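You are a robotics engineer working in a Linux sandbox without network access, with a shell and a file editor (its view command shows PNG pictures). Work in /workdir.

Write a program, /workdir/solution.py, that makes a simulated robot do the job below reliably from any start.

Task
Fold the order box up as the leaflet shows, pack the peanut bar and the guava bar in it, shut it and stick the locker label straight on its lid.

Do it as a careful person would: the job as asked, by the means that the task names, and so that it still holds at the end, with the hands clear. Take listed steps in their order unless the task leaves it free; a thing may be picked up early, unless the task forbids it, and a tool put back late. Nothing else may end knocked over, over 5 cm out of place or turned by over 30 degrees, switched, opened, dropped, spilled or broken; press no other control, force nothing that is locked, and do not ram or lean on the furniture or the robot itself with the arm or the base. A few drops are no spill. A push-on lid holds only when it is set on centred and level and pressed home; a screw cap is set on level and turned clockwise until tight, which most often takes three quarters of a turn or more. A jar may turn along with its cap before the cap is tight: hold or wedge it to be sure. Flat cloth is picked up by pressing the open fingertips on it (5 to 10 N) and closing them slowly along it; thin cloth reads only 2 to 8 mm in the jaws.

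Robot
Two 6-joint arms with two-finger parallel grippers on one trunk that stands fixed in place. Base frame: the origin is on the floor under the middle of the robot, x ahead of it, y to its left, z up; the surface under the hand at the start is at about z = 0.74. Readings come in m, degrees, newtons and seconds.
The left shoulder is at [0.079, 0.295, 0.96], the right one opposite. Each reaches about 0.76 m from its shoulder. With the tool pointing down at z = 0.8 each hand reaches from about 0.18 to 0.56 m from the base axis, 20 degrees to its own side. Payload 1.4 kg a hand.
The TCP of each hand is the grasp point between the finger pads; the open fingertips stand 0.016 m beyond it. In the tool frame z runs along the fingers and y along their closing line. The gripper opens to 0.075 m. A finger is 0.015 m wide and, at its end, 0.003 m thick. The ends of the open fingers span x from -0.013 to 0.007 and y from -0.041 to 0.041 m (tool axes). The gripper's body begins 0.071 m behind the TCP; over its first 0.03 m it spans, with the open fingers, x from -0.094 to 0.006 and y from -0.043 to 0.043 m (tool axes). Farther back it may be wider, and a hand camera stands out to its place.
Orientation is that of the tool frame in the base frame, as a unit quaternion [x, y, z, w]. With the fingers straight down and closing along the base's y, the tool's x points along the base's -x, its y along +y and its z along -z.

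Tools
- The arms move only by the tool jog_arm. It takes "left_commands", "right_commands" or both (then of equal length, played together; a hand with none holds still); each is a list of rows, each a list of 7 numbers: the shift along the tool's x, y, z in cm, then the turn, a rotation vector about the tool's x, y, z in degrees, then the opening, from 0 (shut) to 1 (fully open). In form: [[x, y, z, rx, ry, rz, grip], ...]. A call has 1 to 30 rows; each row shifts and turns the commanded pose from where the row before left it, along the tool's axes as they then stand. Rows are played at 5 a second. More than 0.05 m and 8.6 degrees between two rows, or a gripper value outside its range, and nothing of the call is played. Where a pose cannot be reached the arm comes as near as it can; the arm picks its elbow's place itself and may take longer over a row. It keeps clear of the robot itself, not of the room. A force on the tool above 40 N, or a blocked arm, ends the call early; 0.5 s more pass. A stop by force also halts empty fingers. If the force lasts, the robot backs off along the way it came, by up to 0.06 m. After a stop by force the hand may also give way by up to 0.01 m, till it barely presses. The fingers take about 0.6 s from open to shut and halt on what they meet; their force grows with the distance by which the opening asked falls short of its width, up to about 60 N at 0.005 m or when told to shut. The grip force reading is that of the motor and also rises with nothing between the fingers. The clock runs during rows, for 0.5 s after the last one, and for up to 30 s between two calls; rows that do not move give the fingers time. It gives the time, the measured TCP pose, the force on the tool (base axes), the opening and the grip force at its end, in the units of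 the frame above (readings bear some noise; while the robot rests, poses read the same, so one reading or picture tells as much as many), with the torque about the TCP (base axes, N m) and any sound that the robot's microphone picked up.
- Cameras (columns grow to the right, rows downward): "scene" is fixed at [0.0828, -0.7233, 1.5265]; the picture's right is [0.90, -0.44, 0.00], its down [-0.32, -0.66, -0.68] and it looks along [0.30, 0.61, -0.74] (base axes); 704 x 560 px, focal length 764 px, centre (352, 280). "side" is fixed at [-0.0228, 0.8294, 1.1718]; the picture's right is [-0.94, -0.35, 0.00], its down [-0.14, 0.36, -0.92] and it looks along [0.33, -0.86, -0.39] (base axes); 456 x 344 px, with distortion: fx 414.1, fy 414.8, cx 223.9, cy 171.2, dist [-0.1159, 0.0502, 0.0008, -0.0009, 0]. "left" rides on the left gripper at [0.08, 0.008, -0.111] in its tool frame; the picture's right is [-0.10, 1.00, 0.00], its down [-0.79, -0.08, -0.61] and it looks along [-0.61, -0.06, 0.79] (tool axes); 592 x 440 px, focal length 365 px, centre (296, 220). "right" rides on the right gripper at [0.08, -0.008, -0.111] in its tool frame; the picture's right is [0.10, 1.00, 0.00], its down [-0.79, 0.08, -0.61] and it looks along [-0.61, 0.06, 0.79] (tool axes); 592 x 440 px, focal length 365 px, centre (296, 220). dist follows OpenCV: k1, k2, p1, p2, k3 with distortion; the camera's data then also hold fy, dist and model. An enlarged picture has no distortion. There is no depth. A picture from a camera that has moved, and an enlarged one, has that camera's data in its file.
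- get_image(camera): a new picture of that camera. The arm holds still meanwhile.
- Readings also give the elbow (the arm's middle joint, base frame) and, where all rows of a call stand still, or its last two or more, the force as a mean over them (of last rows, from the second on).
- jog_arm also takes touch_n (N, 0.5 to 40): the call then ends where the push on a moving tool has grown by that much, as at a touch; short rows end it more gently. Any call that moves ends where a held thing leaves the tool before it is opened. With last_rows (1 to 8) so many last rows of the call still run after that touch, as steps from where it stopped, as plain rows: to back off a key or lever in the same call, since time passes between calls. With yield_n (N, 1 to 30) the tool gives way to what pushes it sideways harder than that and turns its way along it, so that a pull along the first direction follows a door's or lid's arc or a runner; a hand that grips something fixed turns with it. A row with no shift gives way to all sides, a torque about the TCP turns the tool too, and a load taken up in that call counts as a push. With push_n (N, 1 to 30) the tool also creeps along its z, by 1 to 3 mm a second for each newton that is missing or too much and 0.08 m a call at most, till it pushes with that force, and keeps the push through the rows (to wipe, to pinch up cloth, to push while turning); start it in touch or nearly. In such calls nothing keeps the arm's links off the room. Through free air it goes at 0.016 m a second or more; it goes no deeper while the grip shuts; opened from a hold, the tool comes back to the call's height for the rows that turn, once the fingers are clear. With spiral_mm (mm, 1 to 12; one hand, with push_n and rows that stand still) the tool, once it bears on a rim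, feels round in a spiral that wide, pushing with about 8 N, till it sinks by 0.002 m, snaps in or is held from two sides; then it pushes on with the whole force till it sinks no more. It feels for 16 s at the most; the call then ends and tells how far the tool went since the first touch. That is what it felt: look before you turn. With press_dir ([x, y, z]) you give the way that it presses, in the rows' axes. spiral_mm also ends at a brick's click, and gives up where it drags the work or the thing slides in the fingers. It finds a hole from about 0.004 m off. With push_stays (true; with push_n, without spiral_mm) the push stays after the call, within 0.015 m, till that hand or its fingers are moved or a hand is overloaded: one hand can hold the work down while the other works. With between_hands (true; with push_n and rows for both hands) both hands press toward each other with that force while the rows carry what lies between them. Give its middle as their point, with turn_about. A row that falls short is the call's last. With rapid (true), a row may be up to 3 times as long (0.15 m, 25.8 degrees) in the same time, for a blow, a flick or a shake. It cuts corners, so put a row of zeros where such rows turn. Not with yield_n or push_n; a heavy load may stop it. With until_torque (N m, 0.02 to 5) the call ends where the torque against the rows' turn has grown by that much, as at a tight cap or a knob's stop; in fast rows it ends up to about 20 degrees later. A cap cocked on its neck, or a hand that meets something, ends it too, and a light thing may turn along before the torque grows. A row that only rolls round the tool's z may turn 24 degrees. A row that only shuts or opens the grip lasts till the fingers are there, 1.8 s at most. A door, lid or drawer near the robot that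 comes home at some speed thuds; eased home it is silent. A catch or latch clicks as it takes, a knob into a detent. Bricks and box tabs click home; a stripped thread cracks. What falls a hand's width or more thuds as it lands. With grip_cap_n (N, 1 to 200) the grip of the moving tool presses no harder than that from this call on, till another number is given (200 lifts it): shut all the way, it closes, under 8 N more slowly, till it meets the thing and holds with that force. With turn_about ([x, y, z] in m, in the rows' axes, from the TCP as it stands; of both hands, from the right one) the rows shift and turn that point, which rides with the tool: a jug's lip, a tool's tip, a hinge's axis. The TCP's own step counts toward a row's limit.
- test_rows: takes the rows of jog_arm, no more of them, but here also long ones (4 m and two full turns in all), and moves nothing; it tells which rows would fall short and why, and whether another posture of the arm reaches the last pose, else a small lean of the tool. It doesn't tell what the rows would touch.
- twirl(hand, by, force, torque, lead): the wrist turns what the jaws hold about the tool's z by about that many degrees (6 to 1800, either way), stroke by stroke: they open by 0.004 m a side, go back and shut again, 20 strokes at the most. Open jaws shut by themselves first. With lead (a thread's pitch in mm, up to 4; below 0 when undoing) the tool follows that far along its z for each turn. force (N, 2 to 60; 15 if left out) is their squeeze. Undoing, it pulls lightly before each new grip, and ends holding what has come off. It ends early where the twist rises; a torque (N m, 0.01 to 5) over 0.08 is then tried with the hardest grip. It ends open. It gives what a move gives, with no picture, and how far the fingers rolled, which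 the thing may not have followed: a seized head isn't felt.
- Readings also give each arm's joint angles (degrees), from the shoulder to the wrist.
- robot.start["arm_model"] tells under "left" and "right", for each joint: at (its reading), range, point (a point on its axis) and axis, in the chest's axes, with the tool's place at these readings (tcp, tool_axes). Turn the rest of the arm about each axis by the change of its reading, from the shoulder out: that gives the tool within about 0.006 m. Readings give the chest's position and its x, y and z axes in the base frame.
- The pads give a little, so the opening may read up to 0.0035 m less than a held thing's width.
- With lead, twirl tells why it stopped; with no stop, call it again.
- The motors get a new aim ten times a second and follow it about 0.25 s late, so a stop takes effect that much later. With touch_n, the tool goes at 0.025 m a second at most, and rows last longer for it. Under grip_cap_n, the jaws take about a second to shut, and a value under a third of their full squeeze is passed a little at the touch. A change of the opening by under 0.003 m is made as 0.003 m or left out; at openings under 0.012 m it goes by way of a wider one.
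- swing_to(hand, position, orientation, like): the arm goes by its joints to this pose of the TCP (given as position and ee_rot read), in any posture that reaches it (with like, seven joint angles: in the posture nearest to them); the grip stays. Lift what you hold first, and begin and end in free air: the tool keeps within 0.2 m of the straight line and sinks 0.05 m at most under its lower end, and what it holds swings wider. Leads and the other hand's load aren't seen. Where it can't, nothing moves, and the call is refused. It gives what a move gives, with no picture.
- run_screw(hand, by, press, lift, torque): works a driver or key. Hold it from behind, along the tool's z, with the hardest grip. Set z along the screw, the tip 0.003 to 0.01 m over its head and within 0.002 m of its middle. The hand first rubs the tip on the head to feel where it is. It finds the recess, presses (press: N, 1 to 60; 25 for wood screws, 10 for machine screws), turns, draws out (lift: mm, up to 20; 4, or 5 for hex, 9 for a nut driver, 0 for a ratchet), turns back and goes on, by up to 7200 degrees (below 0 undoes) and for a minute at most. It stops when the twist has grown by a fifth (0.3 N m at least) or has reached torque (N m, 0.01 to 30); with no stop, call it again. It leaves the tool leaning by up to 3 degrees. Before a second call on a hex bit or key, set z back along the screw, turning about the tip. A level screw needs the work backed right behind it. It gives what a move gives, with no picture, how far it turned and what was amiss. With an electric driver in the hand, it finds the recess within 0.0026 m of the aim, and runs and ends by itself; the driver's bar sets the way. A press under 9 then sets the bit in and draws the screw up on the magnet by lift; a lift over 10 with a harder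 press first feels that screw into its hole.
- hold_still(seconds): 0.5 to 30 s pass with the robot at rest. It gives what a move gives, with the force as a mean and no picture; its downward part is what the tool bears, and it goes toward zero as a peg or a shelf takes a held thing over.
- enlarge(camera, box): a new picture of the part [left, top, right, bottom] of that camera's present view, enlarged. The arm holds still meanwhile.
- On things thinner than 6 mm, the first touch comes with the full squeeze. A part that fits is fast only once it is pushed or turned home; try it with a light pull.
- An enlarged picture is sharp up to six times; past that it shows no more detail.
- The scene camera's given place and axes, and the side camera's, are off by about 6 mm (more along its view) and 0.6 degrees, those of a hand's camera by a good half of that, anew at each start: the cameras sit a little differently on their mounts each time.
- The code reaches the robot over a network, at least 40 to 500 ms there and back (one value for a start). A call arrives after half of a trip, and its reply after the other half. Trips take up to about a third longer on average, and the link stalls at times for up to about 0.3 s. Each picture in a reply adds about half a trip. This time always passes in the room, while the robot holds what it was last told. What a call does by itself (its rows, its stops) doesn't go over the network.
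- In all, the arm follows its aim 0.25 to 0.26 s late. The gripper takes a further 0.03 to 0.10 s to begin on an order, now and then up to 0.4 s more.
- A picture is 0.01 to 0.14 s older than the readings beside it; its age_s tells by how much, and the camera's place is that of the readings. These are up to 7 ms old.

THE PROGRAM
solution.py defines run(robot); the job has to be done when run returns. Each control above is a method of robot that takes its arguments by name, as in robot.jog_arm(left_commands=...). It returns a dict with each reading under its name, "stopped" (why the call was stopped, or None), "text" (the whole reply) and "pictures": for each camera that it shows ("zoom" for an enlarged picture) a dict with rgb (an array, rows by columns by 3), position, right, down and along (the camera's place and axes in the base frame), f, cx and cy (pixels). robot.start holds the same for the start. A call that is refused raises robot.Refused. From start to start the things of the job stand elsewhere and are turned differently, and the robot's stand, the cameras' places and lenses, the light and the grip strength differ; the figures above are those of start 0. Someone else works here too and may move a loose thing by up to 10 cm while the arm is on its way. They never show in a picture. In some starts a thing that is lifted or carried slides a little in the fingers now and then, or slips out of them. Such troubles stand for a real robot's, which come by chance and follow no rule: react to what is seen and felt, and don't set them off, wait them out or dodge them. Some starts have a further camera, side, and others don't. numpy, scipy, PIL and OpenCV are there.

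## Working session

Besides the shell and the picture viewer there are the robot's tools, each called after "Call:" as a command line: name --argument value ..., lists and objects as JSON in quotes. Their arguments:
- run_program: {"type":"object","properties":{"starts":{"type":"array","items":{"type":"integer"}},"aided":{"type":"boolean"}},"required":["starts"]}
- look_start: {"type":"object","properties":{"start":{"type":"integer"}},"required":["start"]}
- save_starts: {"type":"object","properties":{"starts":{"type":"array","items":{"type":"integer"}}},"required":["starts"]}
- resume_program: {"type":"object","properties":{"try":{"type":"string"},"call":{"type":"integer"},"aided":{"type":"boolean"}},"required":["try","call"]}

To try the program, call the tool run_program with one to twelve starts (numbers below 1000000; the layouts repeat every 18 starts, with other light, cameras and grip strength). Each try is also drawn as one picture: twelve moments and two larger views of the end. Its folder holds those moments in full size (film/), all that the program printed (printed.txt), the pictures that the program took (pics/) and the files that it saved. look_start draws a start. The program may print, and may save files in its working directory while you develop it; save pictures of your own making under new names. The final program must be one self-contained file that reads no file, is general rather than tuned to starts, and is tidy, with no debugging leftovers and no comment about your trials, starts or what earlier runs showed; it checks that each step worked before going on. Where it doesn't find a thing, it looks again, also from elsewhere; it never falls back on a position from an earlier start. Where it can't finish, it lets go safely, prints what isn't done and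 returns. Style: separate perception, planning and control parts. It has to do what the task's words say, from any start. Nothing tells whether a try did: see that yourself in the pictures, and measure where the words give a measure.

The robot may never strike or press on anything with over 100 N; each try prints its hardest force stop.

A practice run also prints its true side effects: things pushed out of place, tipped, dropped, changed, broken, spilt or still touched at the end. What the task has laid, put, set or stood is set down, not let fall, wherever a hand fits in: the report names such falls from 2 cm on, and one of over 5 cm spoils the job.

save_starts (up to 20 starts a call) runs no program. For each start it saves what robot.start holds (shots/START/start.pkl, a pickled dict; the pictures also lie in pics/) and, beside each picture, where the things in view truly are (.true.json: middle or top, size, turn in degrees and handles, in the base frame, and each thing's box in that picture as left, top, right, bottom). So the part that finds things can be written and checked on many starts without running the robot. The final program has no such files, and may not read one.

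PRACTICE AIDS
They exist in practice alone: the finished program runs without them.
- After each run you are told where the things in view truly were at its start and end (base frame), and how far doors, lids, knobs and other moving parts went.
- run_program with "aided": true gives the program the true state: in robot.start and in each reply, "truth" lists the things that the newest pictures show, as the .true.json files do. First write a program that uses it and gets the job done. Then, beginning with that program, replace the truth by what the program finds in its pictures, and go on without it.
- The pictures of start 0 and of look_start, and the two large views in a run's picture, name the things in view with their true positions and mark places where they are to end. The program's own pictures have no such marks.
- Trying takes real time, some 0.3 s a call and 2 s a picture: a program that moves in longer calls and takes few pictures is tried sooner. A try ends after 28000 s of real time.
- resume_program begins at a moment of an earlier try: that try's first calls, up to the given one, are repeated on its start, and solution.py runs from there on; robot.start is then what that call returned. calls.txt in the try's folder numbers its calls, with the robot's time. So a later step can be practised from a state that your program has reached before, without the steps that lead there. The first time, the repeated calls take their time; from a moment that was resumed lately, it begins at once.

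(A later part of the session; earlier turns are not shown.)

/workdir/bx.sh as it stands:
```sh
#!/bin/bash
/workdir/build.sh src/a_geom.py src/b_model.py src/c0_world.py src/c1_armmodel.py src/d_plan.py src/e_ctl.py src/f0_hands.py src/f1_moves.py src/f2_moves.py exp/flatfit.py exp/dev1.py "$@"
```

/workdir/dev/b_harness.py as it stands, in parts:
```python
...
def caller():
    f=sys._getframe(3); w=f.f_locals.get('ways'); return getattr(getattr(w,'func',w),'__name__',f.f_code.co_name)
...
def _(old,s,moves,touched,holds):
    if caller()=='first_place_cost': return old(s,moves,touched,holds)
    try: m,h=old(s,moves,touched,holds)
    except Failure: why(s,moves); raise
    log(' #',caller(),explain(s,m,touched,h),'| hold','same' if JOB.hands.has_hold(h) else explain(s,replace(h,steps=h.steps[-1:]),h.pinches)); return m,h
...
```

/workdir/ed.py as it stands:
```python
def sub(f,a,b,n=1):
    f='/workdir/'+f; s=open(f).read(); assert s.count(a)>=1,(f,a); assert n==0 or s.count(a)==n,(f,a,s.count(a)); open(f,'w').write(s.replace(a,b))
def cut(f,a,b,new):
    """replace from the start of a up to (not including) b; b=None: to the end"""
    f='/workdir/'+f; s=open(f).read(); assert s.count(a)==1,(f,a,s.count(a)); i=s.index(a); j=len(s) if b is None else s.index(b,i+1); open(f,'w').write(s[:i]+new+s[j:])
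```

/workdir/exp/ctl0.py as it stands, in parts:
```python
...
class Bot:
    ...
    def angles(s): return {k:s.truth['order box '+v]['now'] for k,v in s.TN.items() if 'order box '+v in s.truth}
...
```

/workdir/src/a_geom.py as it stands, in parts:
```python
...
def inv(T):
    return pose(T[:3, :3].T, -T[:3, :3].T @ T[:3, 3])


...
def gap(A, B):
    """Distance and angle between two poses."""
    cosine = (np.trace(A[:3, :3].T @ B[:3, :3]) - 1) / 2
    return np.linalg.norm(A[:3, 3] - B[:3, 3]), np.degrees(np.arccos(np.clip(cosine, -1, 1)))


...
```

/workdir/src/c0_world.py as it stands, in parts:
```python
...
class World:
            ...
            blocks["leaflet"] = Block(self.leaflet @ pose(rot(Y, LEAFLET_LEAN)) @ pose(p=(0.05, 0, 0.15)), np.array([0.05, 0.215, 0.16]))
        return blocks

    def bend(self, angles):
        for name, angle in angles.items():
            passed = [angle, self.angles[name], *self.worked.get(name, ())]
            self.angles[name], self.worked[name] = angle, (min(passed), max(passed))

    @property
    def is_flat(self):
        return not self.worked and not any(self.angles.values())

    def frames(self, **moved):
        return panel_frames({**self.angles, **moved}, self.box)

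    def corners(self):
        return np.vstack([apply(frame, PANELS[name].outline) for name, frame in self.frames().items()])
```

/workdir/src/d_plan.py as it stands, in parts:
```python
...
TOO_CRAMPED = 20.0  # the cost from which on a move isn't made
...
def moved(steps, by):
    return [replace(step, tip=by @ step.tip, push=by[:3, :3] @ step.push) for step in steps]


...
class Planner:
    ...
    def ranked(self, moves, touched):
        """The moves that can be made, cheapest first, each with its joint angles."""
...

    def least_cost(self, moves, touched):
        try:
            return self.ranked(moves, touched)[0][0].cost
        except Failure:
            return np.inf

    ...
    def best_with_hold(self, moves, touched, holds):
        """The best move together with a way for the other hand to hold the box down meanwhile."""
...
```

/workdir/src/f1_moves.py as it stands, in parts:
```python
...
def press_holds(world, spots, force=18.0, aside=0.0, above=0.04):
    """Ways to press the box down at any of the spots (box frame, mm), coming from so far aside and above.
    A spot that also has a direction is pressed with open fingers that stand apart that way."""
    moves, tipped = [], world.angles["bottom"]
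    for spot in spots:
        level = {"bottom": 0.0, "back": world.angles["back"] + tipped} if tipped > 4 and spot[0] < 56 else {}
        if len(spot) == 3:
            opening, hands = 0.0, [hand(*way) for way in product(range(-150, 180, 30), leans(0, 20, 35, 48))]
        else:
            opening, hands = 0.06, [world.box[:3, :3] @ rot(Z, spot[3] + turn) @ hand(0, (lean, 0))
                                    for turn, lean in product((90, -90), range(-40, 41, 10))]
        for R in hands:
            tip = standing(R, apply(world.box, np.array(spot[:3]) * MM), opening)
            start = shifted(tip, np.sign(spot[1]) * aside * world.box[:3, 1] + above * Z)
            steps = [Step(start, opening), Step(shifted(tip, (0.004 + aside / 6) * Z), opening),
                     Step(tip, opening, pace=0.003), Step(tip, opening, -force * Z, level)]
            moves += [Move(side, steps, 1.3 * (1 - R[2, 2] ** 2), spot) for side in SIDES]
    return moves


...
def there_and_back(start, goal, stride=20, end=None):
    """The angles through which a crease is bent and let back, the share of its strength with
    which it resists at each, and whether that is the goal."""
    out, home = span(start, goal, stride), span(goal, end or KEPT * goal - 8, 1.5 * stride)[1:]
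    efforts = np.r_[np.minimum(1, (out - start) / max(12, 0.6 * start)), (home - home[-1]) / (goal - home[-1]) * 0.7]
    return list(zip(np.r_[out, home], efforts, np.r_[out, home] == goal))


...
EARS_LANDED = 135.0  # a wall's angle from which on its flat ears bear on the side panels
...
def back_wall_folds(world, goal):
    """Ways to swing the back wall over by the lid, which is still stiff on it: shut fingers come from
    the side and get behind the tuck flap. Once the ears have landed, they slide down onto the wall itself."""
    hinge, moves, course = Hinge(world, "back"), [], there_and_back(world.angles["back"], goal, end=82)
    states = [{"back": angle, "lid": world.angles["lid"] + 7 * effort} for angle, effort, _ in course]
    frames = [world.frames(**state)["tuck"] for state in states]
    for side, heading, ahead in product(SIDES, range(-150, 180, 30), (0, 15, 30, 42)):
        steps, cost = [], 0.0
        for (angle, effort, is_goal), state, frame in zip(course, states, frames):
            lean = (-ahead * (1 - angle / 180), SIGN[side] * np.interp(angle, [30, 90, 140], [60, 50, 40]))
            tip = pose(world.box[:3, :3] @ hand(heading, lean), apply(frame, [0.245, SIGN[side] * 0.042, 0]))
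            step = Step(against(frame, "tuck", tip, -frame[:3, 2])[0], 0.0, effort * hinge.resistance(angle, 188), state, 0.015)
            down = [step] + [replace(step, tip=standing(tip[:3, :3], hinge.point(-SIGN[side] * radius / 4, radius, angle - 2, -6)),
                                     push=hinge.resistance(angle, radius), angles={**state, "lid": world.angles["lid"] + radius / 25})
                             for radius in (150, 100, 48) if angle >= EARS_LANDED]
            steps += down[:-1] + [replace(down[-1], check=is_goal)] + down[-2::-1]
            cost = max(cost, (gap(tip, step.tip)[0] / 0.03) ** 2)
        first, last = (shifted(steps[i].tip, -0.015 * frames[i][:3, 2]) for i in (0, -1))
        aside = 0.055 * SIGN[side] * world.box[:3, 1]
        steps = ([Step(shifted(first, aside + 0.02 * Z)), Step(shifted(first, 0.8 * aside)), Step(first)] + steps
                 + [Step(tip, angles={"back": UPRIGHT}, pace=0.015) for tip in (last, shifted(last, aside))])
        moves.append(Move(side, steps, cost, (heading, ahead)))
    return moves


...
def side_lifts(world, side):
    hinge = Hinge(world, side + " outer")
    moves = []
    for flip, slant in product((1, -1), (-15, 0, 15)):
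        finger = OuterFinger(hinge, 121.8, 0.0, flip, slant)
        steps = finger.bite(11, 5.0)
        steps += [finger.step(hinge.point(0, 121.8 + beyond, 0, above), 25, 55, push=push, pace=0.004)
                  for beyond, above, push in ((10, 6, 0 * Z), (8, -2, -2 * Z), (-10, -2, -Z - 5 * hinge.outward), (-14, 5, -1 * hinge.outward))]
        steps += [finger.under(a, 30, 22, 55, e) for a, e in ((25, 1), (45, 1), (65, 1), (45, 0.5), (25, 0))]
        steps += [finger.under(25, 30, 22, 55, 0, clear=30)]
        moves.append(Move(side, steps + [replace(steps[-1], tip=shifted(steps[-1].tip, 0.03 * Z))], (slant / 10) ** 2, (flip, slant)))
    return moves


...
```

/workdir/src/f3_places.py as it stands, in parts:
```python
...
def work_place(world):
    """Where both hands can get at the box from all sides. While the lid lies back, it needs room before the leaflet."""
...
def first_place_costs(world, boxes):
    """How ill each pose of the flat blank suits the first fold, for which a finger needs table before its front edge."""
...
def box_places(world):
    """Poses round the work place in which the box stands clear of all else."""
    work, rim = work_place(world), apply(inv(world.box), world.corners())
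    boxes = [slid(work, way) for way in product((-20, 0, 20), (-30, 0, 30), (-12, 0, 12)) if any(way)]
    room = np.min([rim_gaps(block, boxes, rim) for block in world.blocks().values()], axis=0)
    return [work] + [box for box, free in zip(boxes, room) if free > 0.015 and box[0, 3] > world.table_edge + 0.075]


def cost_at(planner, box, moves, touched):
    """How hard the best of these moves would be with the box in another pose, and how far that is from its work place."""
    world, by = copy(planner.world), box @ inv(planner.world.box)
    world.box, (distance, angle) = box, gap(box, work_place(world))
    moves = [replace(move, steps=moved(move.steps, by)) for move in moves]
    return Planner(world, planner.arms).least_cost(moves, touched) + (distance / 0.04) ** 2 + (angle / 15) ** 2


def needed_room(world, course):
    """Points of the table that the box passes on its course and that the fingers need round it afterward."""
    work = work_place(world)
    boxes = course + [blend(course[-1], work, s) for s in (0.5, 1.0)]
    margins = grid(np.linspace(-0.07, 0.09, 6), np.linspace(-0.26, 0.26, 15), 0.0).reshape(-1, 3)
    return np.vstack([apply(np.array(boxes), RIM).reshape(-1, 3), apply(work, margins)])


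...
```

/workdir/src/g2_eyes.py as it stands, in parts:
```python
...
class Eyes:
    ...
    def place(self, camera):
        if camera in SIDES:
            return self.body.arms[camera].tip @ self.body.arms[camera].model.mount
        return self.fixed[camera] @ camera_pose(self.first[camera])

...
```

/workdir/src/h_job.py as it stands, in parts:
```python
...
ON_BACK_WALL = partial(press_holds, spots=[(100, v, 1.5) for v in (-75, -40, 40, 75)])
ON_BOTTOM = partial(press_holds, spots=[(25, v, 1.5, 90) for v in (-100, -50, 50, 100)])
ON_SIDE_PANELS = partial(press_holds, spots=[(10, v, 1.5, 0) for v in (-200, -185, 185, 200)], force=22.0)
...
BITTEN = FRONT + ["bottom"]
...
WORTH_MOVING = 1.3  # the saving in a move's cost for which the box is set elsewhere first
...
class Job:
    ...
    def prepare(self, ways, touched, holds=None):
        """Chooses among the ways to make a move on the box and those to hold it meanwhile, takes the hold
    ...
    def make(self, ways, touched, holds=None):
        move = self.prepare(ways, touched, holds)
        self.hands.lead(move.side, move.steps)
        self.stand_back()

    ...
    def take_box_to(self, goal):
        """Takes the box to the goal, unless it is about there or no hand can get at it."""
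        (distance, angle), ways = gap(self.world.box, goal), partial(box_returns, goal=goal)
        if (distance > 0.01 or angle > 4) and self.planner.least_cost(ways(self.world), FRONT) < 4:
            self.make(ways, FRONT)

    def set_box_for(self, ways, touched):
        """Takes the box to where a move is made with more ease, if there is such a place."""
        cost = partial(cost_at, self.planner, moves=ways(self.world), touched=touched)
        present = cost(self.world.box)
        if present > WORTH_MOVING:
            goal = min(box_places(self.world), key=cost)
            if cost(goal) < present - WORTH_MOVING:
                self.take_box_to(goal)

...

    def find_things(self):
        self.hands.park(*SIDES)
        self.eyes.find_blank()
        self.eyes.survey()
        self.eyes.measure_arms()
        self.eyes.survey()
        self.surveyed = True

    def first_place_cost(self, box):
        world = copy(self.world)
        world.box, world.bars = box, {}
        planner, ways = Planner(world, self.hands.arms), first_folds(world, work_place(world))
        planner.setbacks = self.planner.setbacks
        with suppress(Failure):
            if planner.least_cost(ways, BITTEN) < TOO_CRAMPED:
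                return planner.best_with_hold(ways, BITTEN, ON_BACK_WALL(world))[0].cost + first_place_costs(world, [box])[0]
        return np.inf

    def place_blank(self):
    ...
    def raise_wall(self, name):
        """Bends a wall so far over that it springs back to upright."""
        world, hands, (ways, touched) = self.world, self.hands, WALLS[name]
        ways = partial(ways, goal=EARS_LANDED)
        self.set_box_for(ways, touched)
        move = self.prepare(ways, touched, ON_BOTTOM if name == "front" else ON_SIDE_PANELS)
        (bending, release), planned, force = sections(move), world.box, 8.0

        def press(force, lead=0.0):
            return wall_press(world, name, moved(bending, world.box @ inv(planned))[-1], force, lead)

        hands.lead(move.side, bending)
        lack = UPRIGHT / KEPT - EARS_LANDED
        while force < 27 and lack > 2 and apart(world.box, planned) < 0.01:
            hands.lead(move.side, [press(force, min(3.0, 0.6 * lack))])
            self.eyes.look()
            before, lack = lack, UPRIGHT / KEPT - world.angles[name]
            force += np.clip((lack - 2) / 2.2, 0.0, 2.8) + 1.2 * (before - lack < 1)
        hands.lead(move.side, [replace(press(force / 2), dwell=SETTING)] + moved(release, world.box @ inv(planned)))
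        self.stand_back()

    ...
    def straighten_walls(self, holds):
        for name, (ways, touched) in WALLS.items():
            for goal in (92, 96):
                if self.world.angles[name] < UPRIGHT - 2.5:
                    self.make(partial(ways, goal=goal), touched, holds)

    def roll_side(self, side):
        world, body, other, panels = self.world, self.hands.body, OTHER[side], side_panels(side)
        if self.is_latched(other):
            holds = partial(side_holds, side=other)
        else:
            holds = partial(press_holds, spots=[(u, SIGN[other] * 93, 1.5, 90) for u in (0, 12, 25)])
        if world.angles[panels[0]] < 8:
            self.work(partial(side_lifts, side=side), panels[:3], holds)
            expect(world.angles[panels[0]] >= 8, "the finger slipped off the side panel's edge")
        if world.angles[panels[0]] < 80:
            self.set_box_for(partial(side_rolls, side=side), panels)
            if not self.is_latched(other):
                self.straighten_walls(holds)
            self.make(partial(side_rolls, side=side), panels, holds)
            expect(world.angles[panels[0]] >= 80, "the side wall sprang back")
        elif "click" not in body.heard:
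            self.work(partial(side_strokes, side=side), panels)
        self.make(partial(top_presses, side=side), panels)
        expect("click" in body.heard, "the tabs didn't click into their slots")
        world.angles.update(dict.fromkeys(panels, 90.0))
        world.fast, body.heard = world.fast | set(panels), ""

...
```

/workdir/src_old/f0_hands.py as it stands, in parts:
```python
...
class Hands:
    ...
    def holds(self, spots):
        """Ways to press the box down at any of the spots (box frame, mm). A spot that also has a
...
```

```bash
cd /workdir && python3 - <<'E'
from ed import *
sub('src/f1_moves.py','''there_and_back(world.angles["back"], goal, end=82)
    states = [{"back": angle, "lid"''','''there_and_back(world.angles["back"] + world.angles["bottom"], goal, end=82)
    states = [{**world.levelled, "back": angle, "lid"''')
sub('src/f1_moves.py','''    moves, tipped = [], world.angles["bottom"]
    for spot in spots:
        level = {"bottom": 0.0, "back": world.angles["back"] + tipped} if tipped > 4 and spot[0] < 56 else {}
''','''    moves = []
    for spot in spots:
        level = world.levelled if spot[0] < 56 else {}
''')
sub('src/c0_world.py','''    def frames(self''','''    @property
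    def levelled(self):
        """The creases that move when the bottom is pressed down; the weight of the lid may have tipped it up."""
        return {"bottom": 0.0, "back": self.angles["back"] + self.angles["bottom"]} if self.angles["bottom"] > 4 else {}

    def frames(self''')
cut('src/f3_places.py','def cost_at','def needed_room','''def cost_at(planner, box, moves, touched, holds=None):
    """How hard the best of these moves would be with the box in another pose, and how far that is from its work place."""
    world, by = copy(planner.world), box @ inv(planner.world.box)
    world.box, (distance, angle) = box, gap(box, work_place(world))
    moves = [replace(move, steps=moved(move.steps, by)) for move in moves]
    return Planner(world, planner.arms).least_cost(moves, touched, holds and holds(world)) + (distance / 0.04) ** 2 + (angle / 15) ** 2


''')
sub('src/d_plan.py','''    def least_cost(self, moves, touched):
        try:
            return self.ranked(moves, touched)[0][0].cost
''','''    def least_cost(self, moves, touched, holds=None):
        try:
            return (self.best_with_hold(moves, touched, holds) if holds else self.ranked(moves, touched)[0])[0].cost
''')
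cut('src/h_job.py','    def set_box_for','    def find_things','''    def set_box_for(self, ways, touched, holds=None):
        """Takes the box to where a move is made with more ease, if there is such a place."""
        cost = partial(cost_at, self.planner, moves=ways(self.world), touched=touched)
        least, goal = cost(self.world.box, holds=holds) - WORTH_MOVING, self.world.box
        places = [(cost(box), box) for box in box_places(self.world) if least > 0]
        for unheld, box in sorted(places, key=lambda entry: entry[0]):
            if unheld < least:
                least, goal = min((least, goal), (cost(box, holds=holds), box), key=lambda entry: entry[0])
        self.take_box_to(goal)

    def work(self, ways, touched, holds=None):
        self.set_box_for(ways, touched, holds)
        self.make(ways, touched, holds)

''')
sub('src/h_job.py','''        ways = partial(ways, goal=EARS_LANDED)
        self.set_box_for(ways, touched)
        move = self.prepare(ways, touched, ON_BOTTOM if name == "front" else ON_SIDE_PANELS)
''','''        ways, holds = partial(ways, goal=EARS_LANDED), ON_BOTTOM if name == "front" else ON_SIDE_PANELS
        self.set_box_for(ways, touched, holds)
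        move = self.prepare(ways, touched, holds)
''')
sub('src/h_job.py','''                    self.make(partial(ways, goal=goal), touched, holds)''','''                    self.work(partial(ways, goal=goal), touched, holds)''')
sub('src/h_job.py','''            self.set_box_for(partial(side_rolls, side=side), panels)
''','''            self.set_box_for(partial(side_rolls, side=side), panels, holds)
''')
sub('src/h_job.py','''        with suppress(Failure):
            if planner.least_cost(ways, BITTEN) < TOO_CRAMPED:
                return planner.best_with_hold(ways, BITTEN, ON_BACK_WALL(world))[0].cost + first_place_costs(world, [box])[0]
        return np.inf
''','''        if planner.least_cost(ways, BITTEN) >= TOO_CRAMPED:
            return np.inf
        return planner.least_cost(ways, BITTEN, ON_BACK_WALL(world)) + first_place_costs(world, [box])[0]
''')
sub('dev/b_harness.py',"if caller()=='first_place_cost'","if caller()=='least_cost'")
E
grep -h "BOXTO\|==" runs/107_start*/log.txt | awk '/==/{s=$4} /BOXTO/{c[s]++} END{for(k in c) printf "%s:%d ",k,c[k]; print ""}'; grep -h -A40 "== 12" runs/107_start*/log.txt | awk '/== 13/{p=0} /== 12/{p=1} p' | grep -c wall_folds; cat dryall.sh
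```

```text
3:9 4:4 5:1 6:2 7:4 12:3 13:5 14:4 17:1 18:2 19:7 
30
cd /workdir; export MALLOC_MMAP_THRESHOLD_=1000000000 MALLOC_TRIM_THRESHOLD_=1000000000 OMP_NUM_THREADS=1 OPENBLAS_NUM_THREADS=1; (python3 off.py tmp/dryall.py ${1:-0 1 2 3 4 5 6 7 8} > tmp/d1.txt &  python3 off.py tmp/dryall.py ${2:-9 10 11 12 13 14 15 16 17} > tmp/d2.txt; wait); cat tmp/d1.txt tmp/d2.txt
```

```bash
cd /workdir && ls && wc -l src/*.py dev/*.py
```

```text
__pycache__
bd.sh
build.sh
bx.sh
bx_old.sh
dev
dry.py
dryall.sh
ed.py
exp
lib.py
mont.py
off.py
out.sh
pics
plot.py
rep.sh
runs
shots
sm.py
solution.py
src
src_old
src_old1
src_old2
src_old3
src_old4
src_old5
src_old6
src_old7
src_old8
start0
tmp
tr.sh
v.py
   213 src/a_geom.py
    88 src/b_model.py
    77 src/c0_world.py
   252 src/c2_vision.py
   150 src/c3_things.py
    72 src/c4_armmodel.py
   276 src/d_plan.py
    16 src/f0_poses.py
   377 src/f1_moves.py
   225 src/f2_moves.py
   126 src/f3_places.py
   209 src/g0_body.py
   157 src/g1_hands.py
   203 src/g2_eyes.py
   434 src/h_job.py
    30 dev/a_util.py
   235 dev/b_harness.py
    32 dev/c_replay.py
    10 dev/d_tests.py
  3182 total
```

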